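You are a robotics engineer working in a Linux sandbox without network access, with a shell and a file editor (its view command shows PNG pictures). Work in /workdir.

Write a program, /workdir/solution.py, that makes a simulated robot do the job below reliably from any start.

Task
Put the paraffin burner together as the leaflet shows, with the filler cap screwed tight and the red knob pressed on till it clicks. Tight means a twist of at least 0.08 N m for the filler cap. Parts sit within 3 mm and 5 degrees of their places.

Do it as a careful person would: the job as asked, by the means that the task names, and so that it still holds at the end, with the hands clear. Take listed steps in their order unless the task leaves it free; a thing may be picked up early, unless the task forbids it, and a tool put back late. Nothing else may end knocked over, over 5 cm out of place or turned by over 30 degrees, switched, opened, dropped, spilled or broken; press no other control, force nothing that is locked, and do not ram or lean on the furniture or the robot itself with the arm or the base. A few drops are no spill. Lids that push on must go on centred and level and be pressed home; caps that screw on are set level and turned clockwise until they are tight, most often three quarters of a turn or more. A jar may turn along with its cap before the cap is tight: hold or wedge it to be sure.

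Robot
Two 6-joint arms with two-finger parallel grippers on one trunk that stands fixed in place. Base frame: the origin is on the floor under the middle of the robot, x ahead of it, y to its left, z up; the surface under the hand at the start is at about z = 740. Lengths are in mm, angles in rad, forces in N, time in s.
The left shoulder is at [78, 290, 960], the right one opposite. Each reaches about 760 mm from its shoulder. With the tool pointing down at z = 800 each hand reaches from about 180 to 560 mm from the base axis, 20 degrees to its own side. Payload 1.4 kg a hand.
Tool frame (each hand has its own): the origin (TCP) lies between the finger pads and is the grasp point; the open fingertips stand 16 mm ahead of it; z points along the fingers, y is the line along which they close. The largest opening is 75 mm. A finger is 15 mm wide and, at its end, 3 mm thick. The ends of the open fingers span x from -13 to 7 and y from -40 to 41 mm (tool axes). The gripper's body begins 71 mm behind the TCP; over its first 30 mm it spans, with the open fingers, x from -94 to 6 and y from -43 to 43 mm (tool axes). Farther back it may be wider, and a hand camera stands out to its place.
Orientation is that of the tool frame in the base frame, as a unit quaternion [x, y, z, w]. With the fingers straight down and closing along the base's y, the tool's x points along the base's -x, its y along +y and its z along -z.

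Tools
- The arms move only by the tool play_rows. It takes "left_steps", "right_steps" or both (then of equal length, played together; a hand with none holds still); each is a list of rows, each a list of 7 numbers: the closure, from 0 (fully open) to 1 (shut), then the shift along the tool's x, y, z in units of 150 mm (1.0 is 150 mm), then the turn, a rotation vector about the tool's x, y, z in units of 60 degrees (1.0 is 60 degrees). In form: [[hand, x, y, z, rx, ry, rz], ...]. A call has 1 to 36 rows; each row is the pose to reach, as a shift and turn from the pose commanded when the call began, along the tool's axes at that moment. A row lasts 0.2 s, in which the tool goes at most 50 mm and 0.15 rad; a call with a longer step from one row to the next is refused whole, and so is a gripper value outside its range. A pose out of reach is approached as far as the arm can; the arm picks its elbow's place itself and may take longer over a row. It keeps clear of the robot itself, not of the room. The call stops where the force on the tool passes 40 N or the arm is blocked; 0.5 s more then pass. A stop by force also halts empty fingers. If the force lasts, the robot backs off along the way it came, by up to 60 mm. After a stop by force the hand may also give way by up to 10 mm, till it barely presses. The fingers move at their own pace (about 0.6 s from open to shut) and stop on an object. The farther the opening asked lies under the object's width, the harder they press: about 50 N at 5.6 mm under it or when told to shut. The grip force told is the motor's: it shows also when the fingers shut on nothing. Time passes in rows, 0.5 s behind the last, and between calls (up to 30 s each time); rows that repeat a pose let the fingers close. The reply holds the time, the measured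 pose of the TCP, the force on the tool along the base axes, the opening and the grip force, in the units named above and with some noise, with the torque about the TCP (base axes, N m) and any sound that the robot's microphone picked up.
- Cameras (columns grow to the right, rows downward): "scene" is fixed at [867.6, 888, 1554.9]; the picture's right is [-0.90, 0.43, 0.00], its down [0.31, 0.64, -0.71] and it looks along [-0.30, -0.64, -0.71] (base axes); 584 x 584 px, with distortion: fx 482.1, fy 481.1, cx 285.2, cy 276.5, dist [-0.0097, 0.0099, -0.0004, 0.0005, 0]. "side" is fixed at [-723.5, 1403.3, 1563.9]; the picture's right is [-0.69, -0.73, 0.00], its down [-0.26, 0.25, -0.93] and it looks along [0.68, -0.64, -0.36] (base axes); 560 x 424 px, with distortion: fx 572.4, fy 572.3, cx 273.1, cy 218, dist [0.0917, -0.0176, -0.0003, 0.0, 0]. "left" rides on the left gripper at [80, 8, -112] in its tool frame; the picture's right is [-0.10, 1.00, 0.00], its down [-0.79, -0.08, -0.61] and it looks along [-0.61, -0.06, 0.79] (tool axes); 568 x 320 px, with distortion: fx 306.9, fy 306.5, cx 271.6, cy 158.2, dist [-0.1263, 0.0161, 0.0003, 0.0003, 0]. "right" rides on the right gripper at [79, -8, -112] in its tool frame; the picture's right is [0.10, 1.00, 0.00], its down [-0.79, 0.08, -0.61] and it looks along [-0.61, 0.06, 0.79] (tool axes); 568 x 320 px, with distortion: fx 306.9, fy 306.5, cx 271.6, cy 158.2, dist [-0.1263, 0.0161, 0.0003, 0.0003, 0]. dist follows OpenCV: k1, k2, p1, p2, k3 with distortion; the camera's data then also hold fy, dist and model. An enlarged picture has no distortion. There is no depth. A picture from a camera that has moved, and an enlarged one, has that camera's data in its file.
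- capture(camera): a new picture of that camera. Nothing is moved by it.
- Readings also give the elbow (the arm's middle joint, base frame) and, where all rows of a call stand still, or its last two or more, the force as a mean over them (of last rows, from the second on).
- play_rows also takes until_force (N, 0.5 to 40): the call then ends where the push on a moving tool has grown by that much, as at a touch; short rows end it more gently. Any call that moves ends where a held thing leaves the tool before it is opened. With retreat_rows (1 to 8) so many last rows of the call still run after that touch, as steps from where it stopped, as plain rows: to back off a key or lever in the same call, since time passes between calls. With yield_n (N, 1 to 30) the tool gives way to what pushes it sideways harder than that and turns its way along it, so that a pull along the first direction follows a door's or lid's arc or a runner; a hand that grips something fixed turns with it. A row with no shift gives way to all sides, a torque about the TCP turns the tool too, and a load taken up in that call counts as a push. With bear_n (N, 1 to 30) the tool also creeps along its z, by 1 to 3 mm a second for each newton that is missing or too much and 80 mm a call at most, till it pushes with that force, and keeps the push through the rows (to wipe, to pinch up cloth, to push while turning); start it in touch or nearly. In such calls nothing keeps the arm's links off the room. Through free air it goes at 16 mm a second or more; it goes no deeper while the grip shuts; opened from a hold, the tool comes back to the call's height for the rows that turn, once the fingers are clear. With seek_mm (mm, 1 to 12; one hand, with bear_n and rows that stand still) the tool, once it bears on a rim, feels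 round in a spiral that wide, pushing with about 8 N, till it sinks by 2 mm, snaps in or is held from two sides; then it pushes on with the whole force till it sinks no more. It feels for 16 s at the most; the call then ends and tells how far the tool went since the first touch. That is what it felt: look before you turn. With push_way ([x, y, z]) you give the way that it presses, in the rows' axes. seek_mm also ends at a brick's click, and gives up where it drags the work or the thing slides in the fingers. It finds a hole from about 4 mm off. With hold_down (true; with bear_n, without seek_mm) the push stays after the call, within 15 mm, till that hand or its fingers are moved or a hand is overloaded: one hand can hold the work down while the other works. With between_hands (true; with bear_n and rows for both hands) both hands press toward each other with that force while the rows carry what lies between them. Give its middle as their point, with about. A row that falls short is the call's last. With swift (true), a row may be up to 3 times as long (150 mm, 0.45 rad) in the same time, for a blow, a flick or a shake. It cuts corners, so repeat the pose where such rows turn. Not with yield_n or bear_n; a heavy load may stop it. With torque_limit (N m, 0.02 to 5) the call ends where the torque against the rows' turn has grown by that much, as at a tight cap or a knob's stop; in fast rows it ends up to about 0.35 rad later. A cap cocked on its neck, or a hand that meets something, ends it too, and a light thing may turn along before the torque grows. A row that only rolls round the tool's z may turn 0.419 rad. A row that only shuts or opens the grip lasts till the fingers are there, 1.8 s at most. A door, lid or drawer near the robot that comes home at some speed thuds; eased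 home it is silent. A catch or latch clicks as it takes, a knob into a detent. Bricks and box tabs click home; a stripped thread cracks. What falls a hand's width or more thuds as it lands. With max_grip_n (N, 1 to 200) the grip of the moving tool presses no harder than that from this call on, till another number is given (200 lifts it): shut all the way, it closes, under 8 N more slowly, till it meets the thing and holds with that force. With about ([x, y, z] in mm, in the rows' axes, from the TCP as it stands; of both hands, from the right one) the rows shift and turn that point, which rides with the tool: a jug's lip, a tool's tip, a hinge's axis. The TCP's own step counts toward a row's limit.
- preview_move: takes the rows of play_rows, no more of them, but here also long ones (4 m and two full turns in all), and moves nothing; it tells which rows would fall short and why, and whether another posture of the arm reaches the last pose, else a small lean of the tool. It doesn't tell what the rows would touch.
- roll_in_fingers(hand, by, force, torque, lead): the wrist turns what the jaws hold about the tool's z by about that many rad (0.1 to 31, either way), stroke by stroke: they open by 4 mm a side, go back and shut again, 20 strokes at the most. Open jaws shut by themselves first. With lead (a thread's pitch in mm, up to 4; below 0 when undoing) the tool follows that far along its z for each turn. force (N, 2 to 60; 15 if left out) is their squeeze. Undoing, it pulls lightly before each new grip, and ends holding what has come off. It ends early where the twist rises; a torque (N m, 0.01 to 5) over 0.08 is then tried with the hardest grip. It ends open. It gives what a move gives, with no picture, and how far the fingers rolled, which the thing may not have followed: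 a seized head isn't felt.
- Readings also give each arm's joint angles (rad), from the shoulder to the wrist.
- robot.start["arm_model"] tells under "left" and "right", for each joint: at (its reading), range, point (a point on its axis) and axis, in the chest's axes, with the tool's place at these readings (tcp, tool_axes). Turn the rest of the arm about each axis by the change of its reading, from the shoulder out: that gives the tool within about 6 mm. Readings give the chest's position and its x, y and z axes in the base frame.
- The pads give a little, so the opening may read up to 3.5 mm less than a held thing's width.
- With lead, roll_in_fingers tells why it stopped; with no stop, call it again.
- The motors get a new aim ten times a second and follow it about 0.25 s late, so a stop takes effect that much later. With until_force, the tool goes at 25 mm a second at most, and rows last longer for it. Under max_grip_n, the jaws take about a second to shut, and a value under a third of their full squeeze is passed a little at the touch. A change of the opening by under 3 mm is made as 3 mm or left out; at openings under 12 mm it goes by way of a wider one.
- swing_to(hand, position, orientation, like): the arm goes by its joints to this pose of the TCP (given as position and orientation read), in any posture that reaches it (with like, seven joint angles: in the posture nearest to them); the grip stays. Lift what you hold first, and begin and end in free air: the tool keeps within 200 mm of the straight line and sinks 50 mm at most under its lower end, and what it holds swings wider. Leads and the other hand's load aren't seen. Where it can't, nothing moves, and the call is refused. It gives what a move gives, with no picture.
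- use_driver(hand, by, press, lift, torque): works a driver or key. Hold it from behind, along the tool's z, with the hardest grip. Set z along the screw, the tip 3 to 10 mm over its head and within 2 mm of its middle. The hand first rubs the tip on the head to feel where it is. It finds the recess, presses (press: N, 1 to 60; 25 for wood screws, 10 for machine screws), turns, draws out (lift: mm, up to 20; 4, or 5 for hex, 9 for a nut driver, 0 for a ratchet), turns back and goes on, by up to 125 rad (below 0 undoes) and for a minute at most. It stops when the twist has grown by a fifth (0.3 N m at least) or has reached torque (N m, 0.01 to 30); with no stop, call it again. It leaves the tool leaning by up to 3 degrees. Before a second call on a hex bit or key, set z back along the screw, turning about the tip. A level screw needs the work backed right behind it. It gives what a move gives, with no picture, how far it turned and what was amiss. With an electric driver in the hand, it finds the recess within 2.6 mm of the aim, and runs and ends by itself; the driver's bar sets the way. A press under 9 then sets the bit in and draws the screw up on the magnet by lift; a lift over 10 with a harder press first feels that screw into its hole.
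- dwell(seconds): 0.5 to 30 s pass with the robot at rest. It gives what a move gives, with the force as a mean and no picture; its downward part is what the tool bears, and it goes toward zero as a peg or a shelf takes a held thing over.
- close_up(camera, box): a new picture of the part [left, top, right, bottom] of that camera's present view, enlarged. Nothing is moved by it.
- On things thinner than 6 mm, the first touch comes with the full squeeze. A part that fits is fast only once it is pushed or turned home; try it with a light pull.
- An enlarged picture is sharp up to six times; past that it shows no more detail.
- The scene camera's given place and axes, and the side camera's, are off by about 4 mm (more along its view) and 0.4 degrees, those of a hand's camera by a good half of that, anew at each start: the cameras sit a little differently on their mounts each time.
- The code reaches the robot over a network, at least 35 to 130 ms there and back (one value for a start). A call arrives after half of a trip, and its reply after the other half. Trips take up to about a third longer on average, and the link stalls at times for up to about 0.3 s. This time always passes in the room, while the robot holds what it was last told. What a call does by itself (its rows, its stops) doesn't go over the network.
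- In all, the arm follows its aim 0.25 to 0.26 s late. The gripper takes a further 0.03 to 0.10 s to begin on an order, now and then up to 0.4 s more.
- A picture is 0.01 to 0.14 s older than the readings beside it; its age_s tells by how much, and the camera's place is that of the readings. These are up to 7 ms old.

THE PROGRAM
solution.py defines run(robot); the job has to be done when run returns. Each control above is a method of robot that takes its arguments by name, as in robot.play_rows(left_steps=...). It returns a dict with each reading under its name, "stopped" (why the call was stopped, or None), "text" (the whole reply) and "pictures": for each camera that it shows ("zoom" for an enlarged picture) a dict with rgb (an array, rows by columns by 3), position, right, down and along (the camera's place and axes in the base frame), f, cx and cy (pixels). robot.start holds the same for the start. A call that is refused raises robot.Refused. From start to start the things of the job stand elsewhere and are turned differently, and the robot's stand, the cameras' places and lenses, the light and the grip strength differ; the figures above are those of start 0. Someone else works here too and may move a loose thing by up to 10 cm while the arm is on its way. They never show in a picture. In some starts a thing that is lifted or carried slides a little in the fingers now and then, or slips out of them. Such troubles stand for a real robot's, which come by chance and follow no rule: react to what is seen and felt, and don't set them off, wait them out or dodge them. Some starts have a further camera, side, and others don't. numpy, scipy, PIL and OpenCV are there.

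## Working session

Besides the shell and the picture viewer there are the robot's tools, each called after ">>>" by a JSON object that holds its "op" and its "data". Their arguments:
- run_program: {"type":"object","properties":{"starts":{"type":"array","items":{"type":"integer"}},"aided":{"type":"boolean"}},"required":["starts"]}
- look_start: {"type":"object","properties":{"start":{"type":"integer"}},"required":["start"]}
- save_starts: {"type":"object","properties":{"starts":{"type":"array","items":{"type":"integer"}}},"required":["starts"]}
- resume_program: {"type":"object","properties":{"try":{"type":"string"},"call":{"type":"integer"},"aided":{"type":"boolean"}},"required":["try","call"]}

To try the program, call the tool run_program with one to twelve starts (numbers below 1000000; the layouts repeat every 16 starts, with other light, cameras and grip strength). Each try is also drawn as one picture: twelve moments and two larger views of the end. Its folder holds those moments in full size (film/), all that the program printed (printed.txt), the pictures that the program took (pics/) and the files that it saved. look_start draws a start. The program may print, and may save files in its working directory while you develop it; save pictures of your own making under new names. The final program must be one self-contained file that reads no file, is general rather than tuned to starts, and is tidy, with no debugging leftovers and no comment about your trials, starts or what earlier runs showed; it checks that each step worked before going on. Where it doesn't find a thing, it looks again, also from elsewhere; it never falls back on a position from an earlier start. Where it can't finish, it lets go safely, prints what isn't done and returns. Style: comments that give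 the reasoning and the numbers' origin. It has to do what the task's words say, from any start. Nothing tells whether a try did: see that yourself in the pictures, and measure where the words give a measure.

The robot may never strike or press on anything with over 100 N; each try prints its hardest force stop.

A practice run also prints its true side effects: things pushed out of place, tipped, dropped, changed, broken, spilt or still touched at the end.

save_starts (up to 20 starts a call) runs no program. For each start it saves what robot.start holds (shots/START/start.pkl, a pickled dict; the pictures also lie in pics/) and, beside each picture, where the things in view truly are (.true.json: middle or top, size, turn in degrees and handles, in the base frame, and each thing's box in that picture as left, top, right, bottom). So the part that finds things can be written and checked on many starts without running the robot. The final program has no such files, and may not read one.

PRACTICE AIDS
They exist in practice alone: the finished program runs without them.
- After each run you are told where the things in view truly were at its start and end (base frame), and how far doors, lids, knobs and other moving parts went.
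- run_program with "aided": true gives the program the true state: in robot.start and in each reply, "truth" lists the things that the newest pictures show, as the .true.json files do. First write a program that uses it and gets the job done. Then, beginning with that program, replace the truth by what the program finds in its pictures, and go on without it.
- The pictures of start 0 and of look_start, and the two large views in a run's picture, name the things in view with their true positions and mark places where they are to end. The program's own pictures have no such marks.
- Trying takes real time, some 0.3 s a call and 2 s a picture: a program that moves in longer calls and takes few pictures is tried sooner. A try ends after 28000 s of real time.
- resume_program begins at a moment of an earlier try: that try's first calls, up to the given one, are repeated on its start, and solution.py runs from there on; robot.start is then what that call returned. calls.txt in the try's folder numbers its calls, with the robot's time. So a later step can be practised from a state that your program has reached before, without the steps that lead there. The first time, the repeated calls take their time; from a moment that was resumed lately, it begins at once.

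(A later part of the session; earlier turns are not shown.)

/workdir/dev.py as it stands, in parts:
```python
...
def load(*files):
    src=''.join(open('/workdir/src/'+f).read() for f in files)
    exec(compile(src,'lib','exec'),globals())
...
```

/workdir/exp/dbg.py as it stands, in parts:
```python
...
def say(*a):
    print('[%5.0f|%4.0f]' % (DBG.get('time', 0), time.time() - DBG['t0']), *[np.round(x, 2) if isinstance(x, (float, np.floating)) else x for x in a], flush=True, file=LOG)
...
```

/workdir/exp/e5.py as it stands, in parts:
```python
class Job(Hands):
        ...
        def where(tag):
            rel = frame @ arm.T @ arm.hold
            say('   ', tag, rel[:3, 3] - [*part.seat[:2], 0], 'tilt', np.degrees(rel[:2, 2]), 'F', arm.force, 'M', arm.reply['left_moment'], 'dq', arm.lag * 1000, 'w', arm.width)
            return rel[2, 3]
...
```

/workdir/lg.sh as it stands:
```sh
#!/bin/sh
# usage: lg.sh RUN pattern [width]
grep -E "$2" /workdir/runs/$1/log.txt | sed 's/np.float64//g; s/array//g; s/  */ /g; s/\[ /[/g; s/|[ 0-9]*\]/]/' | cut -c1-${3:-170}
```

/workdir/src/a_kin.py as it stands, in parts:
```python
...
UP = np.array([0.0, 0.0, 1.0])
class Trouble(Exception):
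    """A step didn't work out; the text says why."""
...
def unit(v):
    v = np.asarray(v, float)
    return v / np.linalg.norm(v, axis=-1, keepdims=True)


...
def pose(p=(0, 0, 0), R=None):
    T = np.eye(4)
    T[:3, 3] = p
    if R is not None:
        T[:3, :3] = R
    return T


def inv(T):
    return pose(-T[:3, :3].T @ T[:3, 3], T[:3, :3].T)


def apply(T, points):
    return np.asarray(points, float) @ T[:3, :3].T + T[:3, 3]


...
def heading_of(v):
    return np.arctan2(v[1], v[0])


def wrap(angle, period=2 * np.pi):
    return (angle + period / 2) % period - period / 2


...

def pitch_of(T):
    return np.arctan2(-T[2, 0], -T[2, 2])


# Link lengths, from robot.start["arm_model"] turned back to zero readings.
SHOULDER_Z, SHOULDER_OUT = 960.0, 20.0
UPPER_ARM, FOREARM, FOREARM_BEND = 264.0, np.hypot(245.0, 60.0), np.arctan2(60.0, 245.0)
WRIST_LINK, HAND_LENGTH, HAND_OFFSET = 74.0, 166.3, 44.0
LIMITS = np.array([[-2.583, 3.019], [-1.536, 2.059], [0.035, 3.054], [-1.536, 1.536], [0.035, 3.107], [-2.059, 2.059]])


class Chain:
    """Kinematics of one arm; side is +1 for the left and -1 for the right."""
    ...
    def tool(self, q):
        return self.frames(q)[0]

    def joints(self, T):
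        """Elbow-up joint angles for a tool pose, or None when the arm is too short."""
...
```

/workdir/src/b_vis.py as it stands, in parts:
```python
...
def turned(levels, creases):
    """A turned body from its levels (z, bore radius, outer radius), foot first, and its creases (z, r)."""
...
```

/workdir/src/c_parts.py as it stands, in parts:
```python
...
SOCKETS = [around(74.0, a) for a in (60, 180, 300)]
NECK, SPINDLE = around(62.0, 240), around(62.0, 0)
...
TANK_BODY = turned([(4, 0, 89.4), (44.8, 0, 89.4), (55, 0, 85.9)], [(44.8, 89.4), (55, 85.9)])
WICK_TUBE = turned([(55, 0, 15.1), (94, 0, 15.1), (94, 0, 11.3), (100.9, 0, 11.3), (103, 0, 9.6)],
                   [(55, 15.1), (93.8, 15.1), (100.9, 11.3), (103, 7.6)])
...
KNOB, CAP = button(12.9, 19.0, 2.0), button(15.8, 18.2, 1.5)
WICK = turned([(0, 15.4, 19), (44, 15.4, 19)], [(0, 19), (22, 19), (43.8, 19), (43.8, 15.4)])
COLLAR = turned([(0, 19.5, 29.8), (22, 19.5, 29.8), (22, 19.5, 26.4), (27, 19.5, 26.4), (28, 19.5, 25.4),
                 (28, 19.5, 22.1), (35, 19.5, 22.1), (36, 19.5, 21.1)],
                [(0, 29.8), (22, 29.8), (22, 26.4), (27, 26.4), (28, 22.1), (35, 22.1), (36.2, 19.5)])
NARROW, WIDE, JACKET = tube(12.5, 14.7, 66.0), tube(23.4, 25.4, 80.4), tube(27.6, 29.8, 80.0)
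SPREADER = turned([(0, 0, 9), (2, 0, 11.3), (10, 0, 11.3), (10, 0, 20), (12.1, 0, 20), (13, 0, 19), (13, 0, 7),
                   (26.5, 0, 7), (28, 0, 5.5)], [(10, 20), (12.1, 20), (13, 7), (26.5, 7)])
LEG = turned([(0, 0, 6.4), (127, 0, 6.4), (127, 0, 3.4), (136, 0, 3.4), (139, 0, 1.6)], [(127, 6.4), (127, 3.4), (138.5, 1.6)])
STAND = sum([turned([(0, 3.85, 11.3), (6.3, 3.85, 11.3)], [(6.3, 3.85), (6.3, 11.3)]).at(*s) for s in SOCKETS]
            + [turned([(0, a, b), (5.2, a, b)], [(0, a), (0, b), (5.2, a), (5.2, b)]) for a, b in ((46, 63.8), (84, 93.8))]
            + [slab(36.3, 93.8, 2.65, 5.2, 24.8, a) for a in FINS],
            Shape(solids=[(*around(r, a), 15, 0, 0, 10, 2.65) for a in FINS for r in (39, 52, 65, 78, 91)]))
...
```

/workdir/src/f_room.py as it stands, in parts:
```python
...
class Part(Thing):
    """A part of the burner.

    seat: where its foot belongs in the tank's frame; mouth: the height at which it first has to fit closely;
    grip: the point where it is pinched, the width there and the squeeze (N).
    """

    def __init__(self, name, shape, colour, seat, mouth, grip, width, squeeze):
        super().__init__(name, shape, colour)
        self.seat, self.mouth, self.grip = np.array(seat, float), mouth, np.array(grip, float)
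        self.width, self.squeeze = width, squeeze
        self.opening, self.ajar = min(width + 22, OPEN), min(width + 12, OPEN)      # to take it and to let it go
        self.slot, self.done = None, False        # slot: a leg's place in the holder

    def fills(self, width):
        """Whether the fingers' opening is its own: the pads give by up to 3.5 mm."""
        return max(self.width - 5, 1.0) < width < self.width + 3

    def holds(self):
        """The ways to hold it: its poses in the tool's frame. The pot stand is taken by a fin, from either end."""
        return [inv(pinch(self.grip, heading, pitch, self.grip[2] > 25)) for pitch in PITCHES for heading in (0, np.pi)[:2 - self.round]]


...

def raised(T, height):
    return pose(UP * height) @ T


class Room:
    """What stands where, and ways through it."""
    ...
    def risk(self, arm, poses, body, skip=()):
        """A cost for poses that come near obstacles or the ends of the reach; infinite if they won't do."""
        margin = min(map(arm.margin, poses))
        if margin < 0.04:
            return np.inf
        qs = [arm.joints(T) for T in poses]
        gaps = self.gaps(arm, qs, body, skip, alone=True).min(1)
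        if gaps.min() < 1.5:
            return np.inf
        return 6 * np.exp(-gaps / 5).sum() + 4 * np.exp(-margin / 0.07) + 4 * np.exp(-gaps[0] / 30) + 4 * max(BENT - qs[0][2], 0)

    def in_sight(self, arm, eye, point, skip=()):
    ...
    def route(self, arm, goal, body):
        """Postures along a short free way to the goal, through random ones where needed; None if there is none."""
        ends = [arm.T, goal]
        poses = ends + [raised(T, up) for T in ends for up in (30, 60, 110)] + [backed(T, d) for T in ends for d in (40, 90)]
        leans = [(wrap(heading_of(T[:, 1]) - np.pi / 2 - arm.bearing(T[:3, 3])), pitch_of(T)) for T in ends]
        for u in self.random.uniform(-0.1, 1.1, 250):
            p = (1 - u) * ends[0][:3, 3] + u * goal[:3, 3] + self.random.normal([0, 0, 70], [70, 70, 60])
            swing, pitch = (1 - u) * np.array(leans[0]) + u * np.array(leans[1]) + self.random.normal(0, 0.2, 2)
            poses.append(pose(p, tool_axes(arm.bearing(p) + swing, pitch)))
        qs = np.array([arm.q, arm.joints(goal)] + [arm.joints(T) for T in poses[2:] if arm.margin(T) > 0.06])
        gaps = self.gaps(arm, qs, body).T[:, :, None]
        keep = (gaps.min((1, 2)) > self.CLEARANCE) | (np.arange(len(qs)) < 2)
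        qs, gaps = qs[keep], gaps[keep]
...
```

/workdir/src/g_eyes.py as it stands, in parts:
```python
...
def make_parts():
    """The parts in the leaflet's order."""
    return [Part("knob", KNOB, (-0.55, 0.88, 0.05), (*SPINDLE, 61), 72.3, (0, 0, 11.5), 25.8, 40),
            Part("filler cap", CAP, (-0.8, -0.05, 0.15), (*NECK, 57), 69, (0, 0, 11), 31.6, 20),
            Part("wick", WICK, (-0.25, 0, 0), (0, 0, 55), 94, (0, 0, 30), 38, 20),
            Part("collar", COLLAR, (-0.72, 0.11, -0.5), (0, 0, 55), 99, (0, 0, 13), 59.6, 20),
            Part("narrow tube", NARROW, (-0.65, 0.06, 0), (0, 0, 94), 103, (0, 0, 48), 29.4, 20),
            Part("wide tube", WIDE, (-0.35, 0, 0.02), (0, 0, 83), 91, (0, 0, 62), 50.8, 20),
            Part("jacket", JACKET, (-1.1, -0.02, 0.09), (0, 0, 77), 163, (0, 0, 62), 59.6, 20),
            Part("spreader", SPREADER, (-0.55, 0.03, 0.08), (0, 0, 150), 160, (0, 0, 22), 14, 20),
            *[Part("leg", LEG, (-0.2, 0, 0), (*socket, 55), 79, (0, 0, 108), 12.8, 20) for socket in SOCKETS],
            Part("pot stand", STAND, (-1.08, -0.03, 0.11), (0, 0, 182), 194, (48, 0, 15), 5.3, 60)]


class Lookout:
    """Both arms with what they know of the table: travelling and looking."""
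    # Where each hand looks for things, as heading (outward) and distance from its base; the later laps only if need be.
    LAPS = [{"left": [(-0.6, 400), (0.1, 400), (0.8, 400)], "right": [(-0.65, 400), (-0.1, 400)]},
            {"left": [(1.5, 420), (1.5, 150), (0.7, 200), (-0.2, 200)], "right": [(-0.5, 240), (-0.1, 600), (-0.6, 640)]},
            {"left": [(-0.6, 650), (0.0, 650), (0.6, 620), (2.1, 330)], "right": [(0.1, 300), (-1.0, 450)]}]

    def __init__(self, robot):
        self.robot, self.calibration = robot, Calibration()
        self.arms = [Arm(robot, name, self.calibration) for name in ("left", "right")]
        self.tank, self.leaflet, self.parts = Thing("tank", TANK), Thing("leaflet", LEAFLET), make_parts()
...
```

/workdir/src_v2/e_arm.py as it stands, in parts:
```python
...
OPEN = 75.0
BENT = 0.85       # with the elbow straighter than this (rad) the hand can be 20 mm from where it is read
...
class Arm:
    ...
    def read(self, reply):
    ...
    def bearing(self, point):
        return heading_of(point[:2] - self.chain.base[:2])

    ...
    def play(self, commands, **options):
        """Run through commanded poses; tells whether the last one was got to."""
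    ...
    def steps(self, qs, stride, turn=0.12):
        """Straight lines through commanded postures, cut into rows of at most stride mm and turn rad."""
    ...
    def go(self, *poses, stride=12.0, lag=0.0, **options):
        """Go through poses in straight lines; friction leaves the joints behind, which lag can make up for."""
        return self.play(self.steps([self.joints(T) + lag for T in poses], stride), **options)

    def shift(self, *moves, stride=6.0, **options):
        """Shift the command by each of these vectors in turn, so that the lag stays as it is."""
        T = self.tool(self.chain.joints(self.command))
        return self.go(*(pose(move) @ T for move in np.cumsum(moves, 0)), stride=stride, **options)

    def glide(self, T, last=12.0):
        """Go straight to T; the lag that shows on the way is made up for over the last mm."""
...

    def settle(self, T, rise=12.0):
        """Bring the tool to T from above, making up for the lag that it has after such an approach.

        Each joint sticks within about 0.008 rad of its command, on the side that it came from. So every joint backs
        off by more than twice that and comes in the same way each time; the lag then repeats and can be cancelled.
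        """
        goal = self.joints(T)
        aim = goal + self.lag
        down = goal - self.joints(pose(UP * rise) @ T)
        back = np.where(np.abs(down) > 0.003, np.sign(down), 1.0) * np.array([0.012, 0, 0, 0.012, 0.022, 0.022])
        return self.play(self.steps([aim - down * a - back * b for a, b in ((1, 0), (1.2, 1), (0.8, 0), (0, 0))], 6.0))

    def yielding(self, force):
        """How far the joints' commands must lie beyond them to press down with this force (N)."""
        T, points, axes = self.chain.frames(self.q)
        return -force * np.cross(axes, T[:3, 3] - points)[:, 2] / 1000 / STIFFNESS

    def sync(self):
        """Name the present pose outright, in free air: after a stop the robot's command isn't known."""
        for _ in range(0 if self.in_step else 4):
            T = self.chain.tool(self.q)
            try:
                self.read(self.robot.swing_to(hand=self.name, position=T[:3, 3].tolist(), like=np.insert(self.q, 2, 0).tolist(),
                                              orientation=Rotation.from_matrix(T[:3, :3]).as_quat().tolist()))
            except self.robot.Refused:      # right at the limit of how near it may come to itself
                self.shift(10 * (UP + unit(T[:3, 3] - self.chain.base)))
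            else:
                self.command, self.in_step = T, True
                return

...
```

View /workdir/runs/015_start42/film.png

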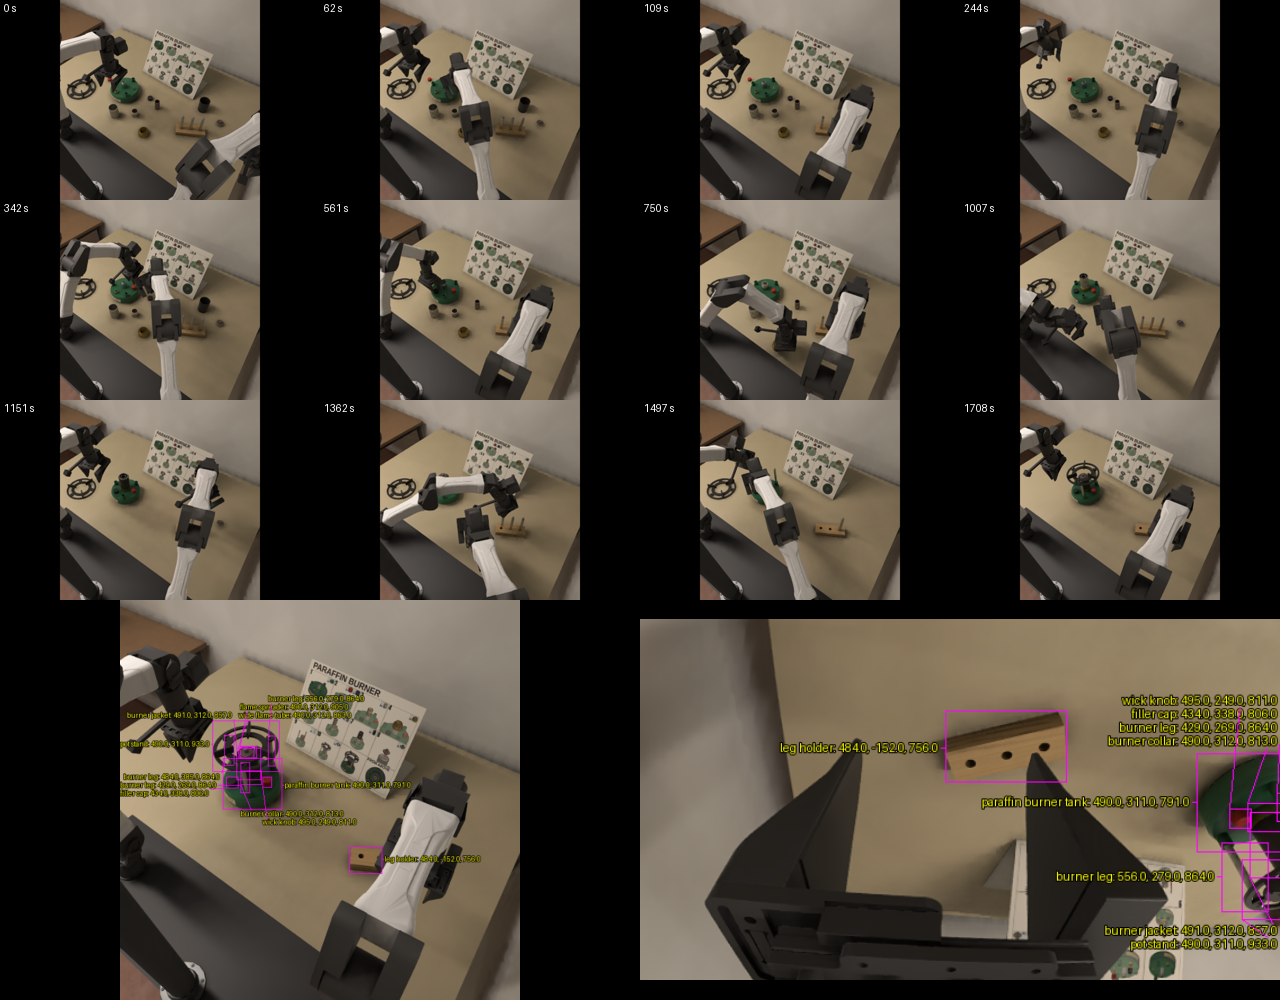

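```bash
cd /workdir; for s in 32 34 39 42; do echo == $s; ./lg.sh 015_start$s "screw|stroke" 210 | sed 's/the held thing left the tool/LEFT/'; done; ./lg.sh 015_start42 "TRUTH" 120; python3 - <<'E'
import pickle
L=pickle.load(open('layouts.pkl','rb'))
print([t['name'] for t in L[0]])
print([t for t in L[0] if 'leaf' in t['name'] or 'hold' in t['name']])
E
```

```text
== 32
[539] screw [0. -120. 112.]
[570] stroke 231.59 None z [0.22 0.82 -2.54] M [-0.08, -0.15, 0.06] F [2. -1.1 3.3] dq [-3.62 5.3 21.44 -0.31 8.37 -8.09] w 30.7
[595] stroke 231.59 None z [-0.36 1.24 -2.99] M [-0.09, -0.21, 0.05] F [1.3 -0.6 2.6] dq [-3.2 3.18 13.66 10.09 5.71 -7.58] w 31.2
[619] stroke 231.71 None z [-0.43 0.54 -3.05] M [-0.03, -0.19, 0.08] F [0.7 -0.1 3.2] dq [-5.63 3.52 14.19 8.55 3.71 -8.06] w 31.2
[638] stroke 112.36 stopped in row 22 (left hand): LEFT; the commanded pose is now the measured one z [19.26 1.74 -2.36] M [-0.02, 0.01, -0.03] F [4.2 0.4 -0.9] dq [-0. -0. 0. 0. 0. -0.]
[664] stroke 229.34 None z [3.77 10.5 -4.06] M [-0.02, 0.1, 0.36] F [4.5 1. 0.9] dq [6.19 2.69 10.53 30.55 -19.39 -41.16] w 30.5
[688] stroke 230.62 None z [-0.38 3.43 -5.14] M [0.04, -0.08, 0.29] F [-2.2 -0.5 2. ] dq [-0.18 2.72 6.66 17.19 0.64 -23.51] w 31.2
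== 34
[416] screw [0. -120. 112.]
[446] stroke 232.05 None z [0.29 0.99 -2.39] M [-0.08, -0.03, 0.08] F [2. -1.5 3.3] dq [-4.74 7.34 13.99 7.44 -2.81 -5.64] w 30.8
[472] stroke 231.7 None z [-0.12 1.97 -2.65] M [-0.12, -0.05, 0.05] F [3.3 -0.9 2.9] dq [-3.85 6.24 7.54 15.9 -0.94 -6.59] w 30.8
[499] stroke 231.88 None z [0.09 -0.21 -3.01] M [-0.06, 0.09, -0.02] F [1.7 -1.9 2.5] dq [-4.67 -1.13 16.78 5.47 4.08 -5.49] w 31.1
[525] stroke 230.48 None z [4.67 8.07 -3.61] M [0.07, -0.06, 0.25] F [2.1 -0.4 -0.2] dq [6.81 -2.92 12.97 28.11 -23.78 -19.01] w 30.8
[550] stroke 230.31 None z [3.67 9.67 -3.33] M [0.0, -0.03, 0.16] F [1.8 0.4 2.7] dq [8.21 -0.94 6.8 31.78 -28.77 -20.52] w 30.8
[575] stroke 230.04 None z [-1.81 4.4 -4.77] M [-0.03, -0.12, 0.18] F [0.4 -1.4 2. ] dq [-0.04 -2.08 10.14 10.86 -4.66 -33.81] w 30.8
== 39
[395] screw [36. -56. 56.]
[418] stroke 112.06 None z [2.49 7.54 -2.46] M [0.06, -0.02, 0.03] F [-3.5 -0.4 1.1] dq [0.28 31.32 -13.07 45.37 -7.72 2.04] w 31.0
[432] stroke 102.4 stopped in row 20 (left hand): the torque grew by the amount asked; the commanded pose is now the measured one z [3.55 9.63 -1.44] M [0.08, -0.11, 0.02] F [0.7 -1.4 3. ] dq [0. -0. 0. -0. 0. 
[454] stroke 96.8 stopped in row 19 (left hand): the torque grew by the amount asked; the commanded pose is now the measured one z [2.02 6.42 -1. ] M [0.18, -0.13, -0.08] F [2.3 0.5 2.3] dq [0. 0. 0. 0. 0. 0.] 
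[476] stroke 104.76 stopped in row 21 (left hand): the torque grew by the amount asked; the commanded pose is now the measured one z [2.92 7.3 -1.07] M [0.13, -0.05, -0.03] F [2.7 -0.1 3.8] dq [0. 0. 0. -0. 0. 
[496] stroke 112.1 None z [3.05 8.46 -0.94] M [0.08, 0.02, 0.06] F [5.3 -0.1 2.8] dq [1.83 32.39 -2.56 28.26 -8.15 -0.13] w 30.7
[512] stroke 112.48 None z [1.9 5.74 -0.99] M [0.02, -0.17, 0.04] F [-2. 1. 1.6] dq [-1.09 27.34 12.08 17.48 -1.09 2.84] w 30.7
[528] stroke 111.01 None z [2.63 2.98 -1.78] M [0.03, -0.13, 0.29] F [-2.9 -0.8 1.6] dq [-3.91 31.52 -6.6 51.63 -0.18 -35.14] w 30.4
[541] stroke 61.47 stopped in row 13 (left hand): LEFT; the commanded pose is now the measured one z [17.5 -6.01 6.11] M [-0.01, -0.09, 0.04] F [-0.2 0.9 -0.2] dq [-0. 0. -0. 0. 0. -0.] 
[564] stroke 111.77 stopped in row 21 (left hand): LEFT; the commanded pose is now the measured one z [6.14 -12.41 4.1 ] M [-0.05, -0.06, -0.05] F [0.6 -0.4 0.3] dq [-0. -0. 0. 0. 0. 0.]
[585] stroke 101.61 stopped in row 19 (left hand): LEFT; the commanded pose is now the measured one z [0.21 -10.85 2.04] M [0.02, 0.2, -0.1] F [-0.6 -1.4 2.6] dq [0. 0. -0. 0. 0. 0.] w 1
[607] stroke 112.95 None z [4.08 -4.17 -8.17] M [-0.04, -0.05, 0.01] F [0.9 -1.8 1.5] dq [-6.72 28.23 -6.1 60.91 14.69 -0.67] w 0.0
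[622] stroke 113.37 None z [4.71 -6.38 -4.33] M [-0.01, -0.1, 0.06] F [0.1 -0.7 0.3] dq [-4.38 28.21 -5.09 63.85 7.15 3.66] w 0.0
[638] stroke 113.47 None z [2.71 -6.17 -4.66] M [0.03, -0.02, -0.01] F [1. -1.1 0.1] dq [-8.25 24.44 -0.41 55.82 11.16 -1.46] w 0.0
== 42
[418] screw [0. -112. 120.]
[450] stroke 232.22 None z [-1.09 0.87 -2.18] M [-0.04, -0.18, -0.03] F [0.5 -0.5 3.1] dq [-0.86 4.97 15.23 6.67 7.14 -1.66] w 30.9
[476] stroke 232.16 None z [0.31 -0.82 -2.1 ] M [-0.06, 0.05, 0.03] F [3.3 -1.4 2.8] dq [-4.29 5.17 13.87 10.95 7.23 -2.98] w 30.9
[502] stroke 231.99 None z [0.1 0.7 -2.21] M [-0.02, 0.11, 0.05] F [3.1 -0.8 3.4] dq [-1.98 7.44 11.57 13.23 7.36 -4.69] w 30.6
[526] stroke 229.8 None z [0.9 10.32 -3.03] M [0.03, -0.18, 0.27] F [-0.3 -1.1 1.3] dq [9.22 -0.02 12.64 26.71 -21.92 -33.51] w 30.8
[550] stroke 229.28 None z [0.91 11.85 -2.32] M [-0.02, 0.05, 0.31] F [2.5 1.9 1.7] dq [9.62 -4.87 13.24 30.74 -35.86 -38.09] w 30.6
[573] stroke 196.63 stopped in row 36 (left hand): LEFT; the commanded pose is now the measured one z [-7.96 26.18 5.23] M [0.04, -0.04, -0.05] F [-3.4 0.8 0.3] dq [0. -0. 0. 0. 0. 0.] w
[341] TRUTH ((([-0.53, -0.03, 0. ]), 0), 'tank', ([495., 324.]), -68)
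[577] TRUTH ((([-0.78, 0.26, 0. ]), 0), 'tank', ([490., 311.]), -85)
[630] TRUTH ((([-1. , 0.09, 0. ]), 0), 'tank', ([490., 311.]), -85)
[788] TRUTH ((([-1.08, -0.91, 0. ]), 0), 'tank', ([490., 311.]), -85)
[877] TRUTH ((([-0.09, -1. , 1. ]), 0), 'tank', ([490., 311.]), -85)
[956] TRUTH ((([0.09, 1. , 0. ]), 0), 'tank', ([490., 311.]), -85)
[1093] TRUTH ((([-0.91, 1.08, 0. ]), 0), 'tank', ([490., 311.]), -85)
[1291] TRUTH ((([-1.08, -0.91, 1. ]), 0), 'tank', ([490., 311.]), -85)
[1398] TRUTH ((([0.63, -1.13, 0. ]), 0), 'tank', ([490., 311.]), -85)
[1496] TRUTH ((([-0.24, 0.47, 0. ]), 0), 'tank', ([490., 311.]), -85)
[1640] TRUTH ((([-0.48, -0.34, 0. ]), 0), 'tank', ([490., 311.]), -85)
[1694] TRUTH ((([0., 0., -2.]), 0), 'tank', ([490., 311.]), -85)
['paraffin burner tank', 'burner wick', 'burner collar', 'narrow flame tube', 'wide flame tube', 'burner jacket', 'flame spreader', 'burner leg', 'burner leg', 'burner leg', 'pot stand', 'filler cap', 'wick knob', 'leg holder']
[{'name': 'leg holder', 'centre': [352.0, -282.0, 756.0], 'size': [156.0, 56.0, 32.0], 'yaw': -83.0, 'tilt': 0, 'foot_top_z': [740.0, 772.0], 'box': [-37, 85, 19, 151]}]
```

```bash
cd /workdir; for r in 014_start32 014_start33 014_start35 014_start37 014_start41 014_start43 015_start34 015_start39 015_start42; do echo $r $(grep -E "\] leaflet" runs/$r/log.txt | tail -1 | sed 's/np.float64//g; s/array//g' | cut -c14-75) $(grep -E "\] tank" runs/$r/log.txt | sed -n 10p | cut -c14-45); done; python3 - <<'E'
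import pickle
s=pickle.load(open('shots/0/start.pkl','rb')); print(s.keys()); print({k:type(v) for k,v in s['pictures']['left'].items()})
E
```

```text
014_start32 leaflet [((0.26), 0.48, ([775., 147.])), ((0.19), 0.32, ([965. tank [506.71 252.39 740.08] -2.5
014_start33 leaflet [((0.33), 0.35, ([836., 17.])), ((0.25), 0.24, ([275. tank [443.21 217.46 740.09] -0.3
014_start35 leaflet [((0.32), 0.49, ([530., 672.])), ((0.29), 0.05, ([-74. tank [290.25 525.27 741.21] 1.12
014_start37 leaflet [((0.35), 0.45, ([848., 233.])), ((0.24), 0.29, ([854. tank [566.18 253.96 740.69] 1.69
014_start41 leaflet [((0.33), 0.49, ([828., 342.])), ((0.2), 0.34, ([1147. tank [583.75 279.66 740.4 ] -1.1
014_start43 leaflet [((0.33), 0.46, ([790., 79.])), ((0.22), 0.34, ([ 897 tank [532.48 194.36 739.81] 2.49
015_start34 leaflet [((0.37), 0.55, ([783., 308.])), ((0.23), 0.19, ([853. tank [504.19 263.43 740.14] -0.9
015_start39 leaflet [((0.33), 0.41, ([852., 144.])), ((0.25), 0.21, ([1038 tank [574.75 134.03 740.33] 0.46
015_start42 leaflet [((0.32), 0.41, ([798., 150.])), ((0.24), 0.29, ([205. tank [484.24 324.7 739.88] -1.1
dict_keys(['stopped', 'text', 'time', 'left_position', 'left_orientation', 'left_contact_force', 'left_moment', 'left_width', 'left_grasp_force', 'left_joint angles', 'left_elbow', 'right_position', 'right_orientation', 'right_contact_force', 'right_moment', 'right_width', 'right_grasp_force', 'right_joint angles', 'right_elbow', 'chest position', 'chest axes', 'pictures', 'arm_model'])
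{'position': <class 'numpy.ndarray'>, 'right': <class 'numpy.ndarray'>, 'down': <class 'numpy.ndarray'>, 'along': <class 'numpy.ndarray'>, 'f': <class 'float'>, 'cx': <class 'float'>, 'cy': <class 'float'>, 'fy': <class 'float'>, 'dist': <class 'numpy.ndarray'>, 'model': <class 'str'>, 'age_s': <class 'float'>, 'rgb': <class 'numpy.ndarray'>}
```

```bash
cd /workdir; rm -rf src_v3; cp -r src src_v3; python3 - <<'E'
import re
def sub(path, old, new, count=1):
    s=open(path).read(); assert old in s, (path, old[:60]); open(path,'w').write(s.replace(old,new) if count==0 else s.replace(old,new,count))

# kinematics helper
sub('src/a_kin.py','''def pitch_of(T):
    return np.arctan2(-T[2, 0], -T[2, 2])
''','''def pitch_of(T):
    return np.arctan2(-T[2, 0], -T[2, 2])


def facing(T):
    """The heading that a tool leans toward."""
    return heading_of(T[:, 1]) - np.pi / 2


def raised(T, height):
    return pose(UP * height) @ T
''')
sub('src/f_room.py','''def raised(T, height):
    return pose(UP * height) @ T


''','')
sub('src/f_room.py','wrap(heading_of(T[:, 1]) - np.pi / 2 - arm.bearing(T[:3, 3]))','wrap(facing(T) - arm.bearing(T[:3, 3]))')
sub('src/f_room.py','''        if margin < 0.04:
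            return np.inf
        qs = [arm.joints(T) for T in poses]
        gaps = self.gaps(arm, qs, body, skip, alone=True).min(1)
        if gaps.min() < 1.5:
            return np.inf
        return 6 * np.exp(-gaps / 5).sum() + 4 * np.exp(-margin / 0.07) + 4 * np.exp(-gaps[0] / 30) + 4 * max(BENT - qs[0][2], 0)
''','''        if margin < 0.015:
            return np.inf
        qs = [arm.joints(T) for T in poses]
        gaps = self.gaps(arm, qs, body, skip, alone=True).min(1)
        if gaps.min() < 0.5:
            return np.inf
        # The steep terms keep plans so far from these bounds that they still work with the hold as it turns out.
        return ((6 * np.exp(-gaps / 5) + 15 * np.exp(-gaps / 1.5)).sum() + 4 * np.exp(-gaps[0] / 30)
                + 4 * np.exp(-margin / 0.07) + 20 * np.exp(-margin / 0.025) + 8 * max(BENT - qs[0][2], 0))
''')
sub('src/f_room.py','''    grip: the point where it is pinched, the width there and the squeeze (N).
    """

    def __init__(self, name, shape, colour, seat, mouth, grip, width, squeeze):
        super().__init__(name, shape, colour)
        self.seat, self.mouth, self.grip = np.array(seat, float), mouth, np.array(grip, float)
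        self.width, self.squeeze = width, squeeze
        self.opening, self.ajar = min(width + 22, OPEN), min(width + 12, OPEN)      # to take it and to let it go
        self.slot, self.done = None, False        # slot: a leg's place in the holder
''','''    grip: the point where it is pinched, and the width there.
    """

    def __init__(self, name, shape, colour, seat, mouth, grip, width):
        super().__init__(name, shape, colour)
        self.seat, self.mouth, self.grip, self.width = np.array(seat, float), mouth, np.array(grip, float), width
        self.opening, self.ajar = min(width + 22, OPEN), min(width + 12, OPEN)      # to take it and to let it go
        self.slot = None      # a leg's place in the holder
        self.placed = self.done = False       # let go of on its seat; checked there
        self.snags = []

    def snag(self, stage, arm, hold, why):
        """Note that a way of taking or of mounting it has failed."""
        self.snags.append((stage, arm, pitch_of(inv(hold))))
        return Trouble(why)

    def wariness(self, stage, arm, hold):
        """A cost that makes other holds, and then the other arm, look better with each failure."""
        return sum(5 if abs(pitch - pitch_of(inv(hold))) < 0.07 else 2 for *way, pitch in self.snags if way == [stage, arm])
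''')
sub('src/e_arm.py', open('src/e_arm.py').read()[open('src/e_arm.py').read().index('    def settle('):open('src/e_arm.py').read().index('    def yielding(')], '''    def settle(self, T, within=0.5, rise=12.0):
        """Bring the tool to T from above, till the foot of its load (or the TCP) reads within so many mm of its place.

        Each joint sticks within 0.004 to 0.008 rad of its command, on the side that it came from. So every joint backs
        off by more than twice that and comes in the same way each time; the lag then repeats and can be cancelled.
        The first approach only learns the lag, so it ends short.
        """
        foot = self.hold[:3, 3] if self.load else np.zeros(3)
        for short in (7, 0, 0, 0, 0):
            goal = self.joints(raised(T, short))
            aim, down = goal + self.lag, goal - self.joints(raised(T, short + rise))
            back = np.where(np.abs(down) > 0.003, np.sign(down), 1.0) * np.array([0.012, 0, 0, 0.012, 0.022, 0.022])
            way = [aim - down * a - back * b for a, b in ((1, 0), (1.2, 1), (1.2, 1), (1.2, 1), (0.8, 0), (0, 0))]
            stopped = not self.play(self.steps(way, 6.0))
            miss = apply(self.T, foot) - apply(T, foot)
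            say('      settle', short, miss, 'e', (self.q - goal) * 1000, 'lag', self.lag * 1000)
            if stopped or not short and np.hypot(*miss[:2]) < within and abs(miss[2]) < 4 * within:
                return

''')
sub('src/e_arm.py','''    def shift(self, *moves, stride=6.0, **options):
        """Shift the command by each of these vectors in turn, so that the lag stays as it is."""
        T = self.tool(self.chain.joints(self.command))
        return self.go(*(pose(move) @ T for move in np.cumsum(moves, 0)), stride=stride, **options)

''','')
sub('src/e_arm.py','self.shift(10 * (UP + unit(T[:3, 3] - self.chain.base)))','self.go(pose(10 * (UP + unit(T[:3, 3] - self.chain.base))) @ self.T)')
s=open('src/g_eyes.py').read()
s=s[:s.index('    return [Part("knob"')]+'''    return [Part("knob", KNOB, (-0.55, 0.88, 0.05), (*SPINDLE, 61), 72.3, (0, 0, 11.5), 25.8),
            Part("filler cap", CAP, (-0.8, -0.05, 0.15), (*NECK, 57), 69, (0, 0, 11), 31.6),
            Part("wick", WICK, (-0.25, 0, 0), (0, 0, 55), 94, (0, 0, 30), 38),
            Part("collar", COLLAR, (-0.72, 0.11, -0.5), (0, 0, 55), 99, (0, 0, 13), 59.6),
            Part("narrow tube", NARROW, (-0.65, 0.06, 0), (0, 0, 95), 103, (0, 0, 48), 29.4),
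            Part("wide tube", WIDE, (-0.35, 0, 0.02), (0, 0, 83), 91, (0, 0, 62), 50.8),
            Part("jacket", JACKET, (-1.1, -0.02, 0.09), (0, 0, 77), 163, (0, 0, 62), 59.6),
            Part("spreader", SPREADER, (-0.55, 0.03, 0.08), (0, 0, 151), 161, (0, 0, 22), 14),
            *[Part("leg", LEG, (-0.2, 0, 0), (*socket, 55), 79, (0, 0, 106), 12.8) for socket in SOCKETS],
            Part("pot stand", STAND, (-1.08, -0.03, 0.11), (0, 0, 180), 193, (48, 0, 15), 5.3)]
'''+s[s.index('\n\nclass Lookout'):]
open('src/g_eyes.py','w').write(s)
sub('src/c_parts.py','LEG = turned([(0, 0, 6.4), (127, 0, 6.4), (127, 0, 3.4), (136, 0, 3.4), (139, 0, 1.6)], [(127, 6.4), (127, 3.4), (138.5, 1.6)])','LEG = turned([(0, 0, 6.4), (125, 0, 6.4), (125, 0, 3.4), (135, 0, 3.4), (138, 0, 1.6)], [(125, 6.4), (125, 3.4), (137.5, 1.6)])')
sub('src/c_parts.py','''[(55, 0, 15.1), (94, 0, 15.1), (94, 0, 11.3), (100.9, 0, 11.3), (103, 0, 9.6)]''','''[(55, 0, 15.1), (94, 0, 15.1), (95, 0, 11.3), (100.9, 0, 11.3), (103, 0, 9.6)]''')
E
python3 - <<'E'
import pickle
L=pickle.load(open('/workdir/layouts.pkl','rb'))
for t in L[0]: print(t['name'],t['size'],t['foot_top_z'])
E
```

```text
paraffin burner tank [180.0, 180.0, 103.0] [740.0, 843.0]
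burner wick [38.0, 38.0, 44.0] [740.0, 784.0]
burner collar [60.0, 60.0, 36.0] [740.0, 776.0]
narrow flame tube [30.0, 30.0, 66.0] [740.0, 806.0]
wide flame tube [51.0, 51.0, 80.0] [740.0, 820.0]
burner jacket [60.0, 60.0, 80.0] [740.0, 820.0]
flame spreader [40.0, 40.0, 28.0] [740.0, 768.0]
burner leg [13.0, 13.0, 139.0] [750.0, 889.0]
burner leg [13.0, 13.0, 139.0] [750.0, 889.0]
burner leg [13.0, 13.0, 139.0] [750.0, 889.0]
pot stand [188.0, 186.0, 26.0] [740.0, 766.0]
filler cap [32.0, 32.0, 18.0] [740.0, 758.0]
wick knob [26.0, 26.0, 19.0] [740.0, 759.0]
leg holder [156.0, 56.0, 32.0] [740.0, 772.0]
```

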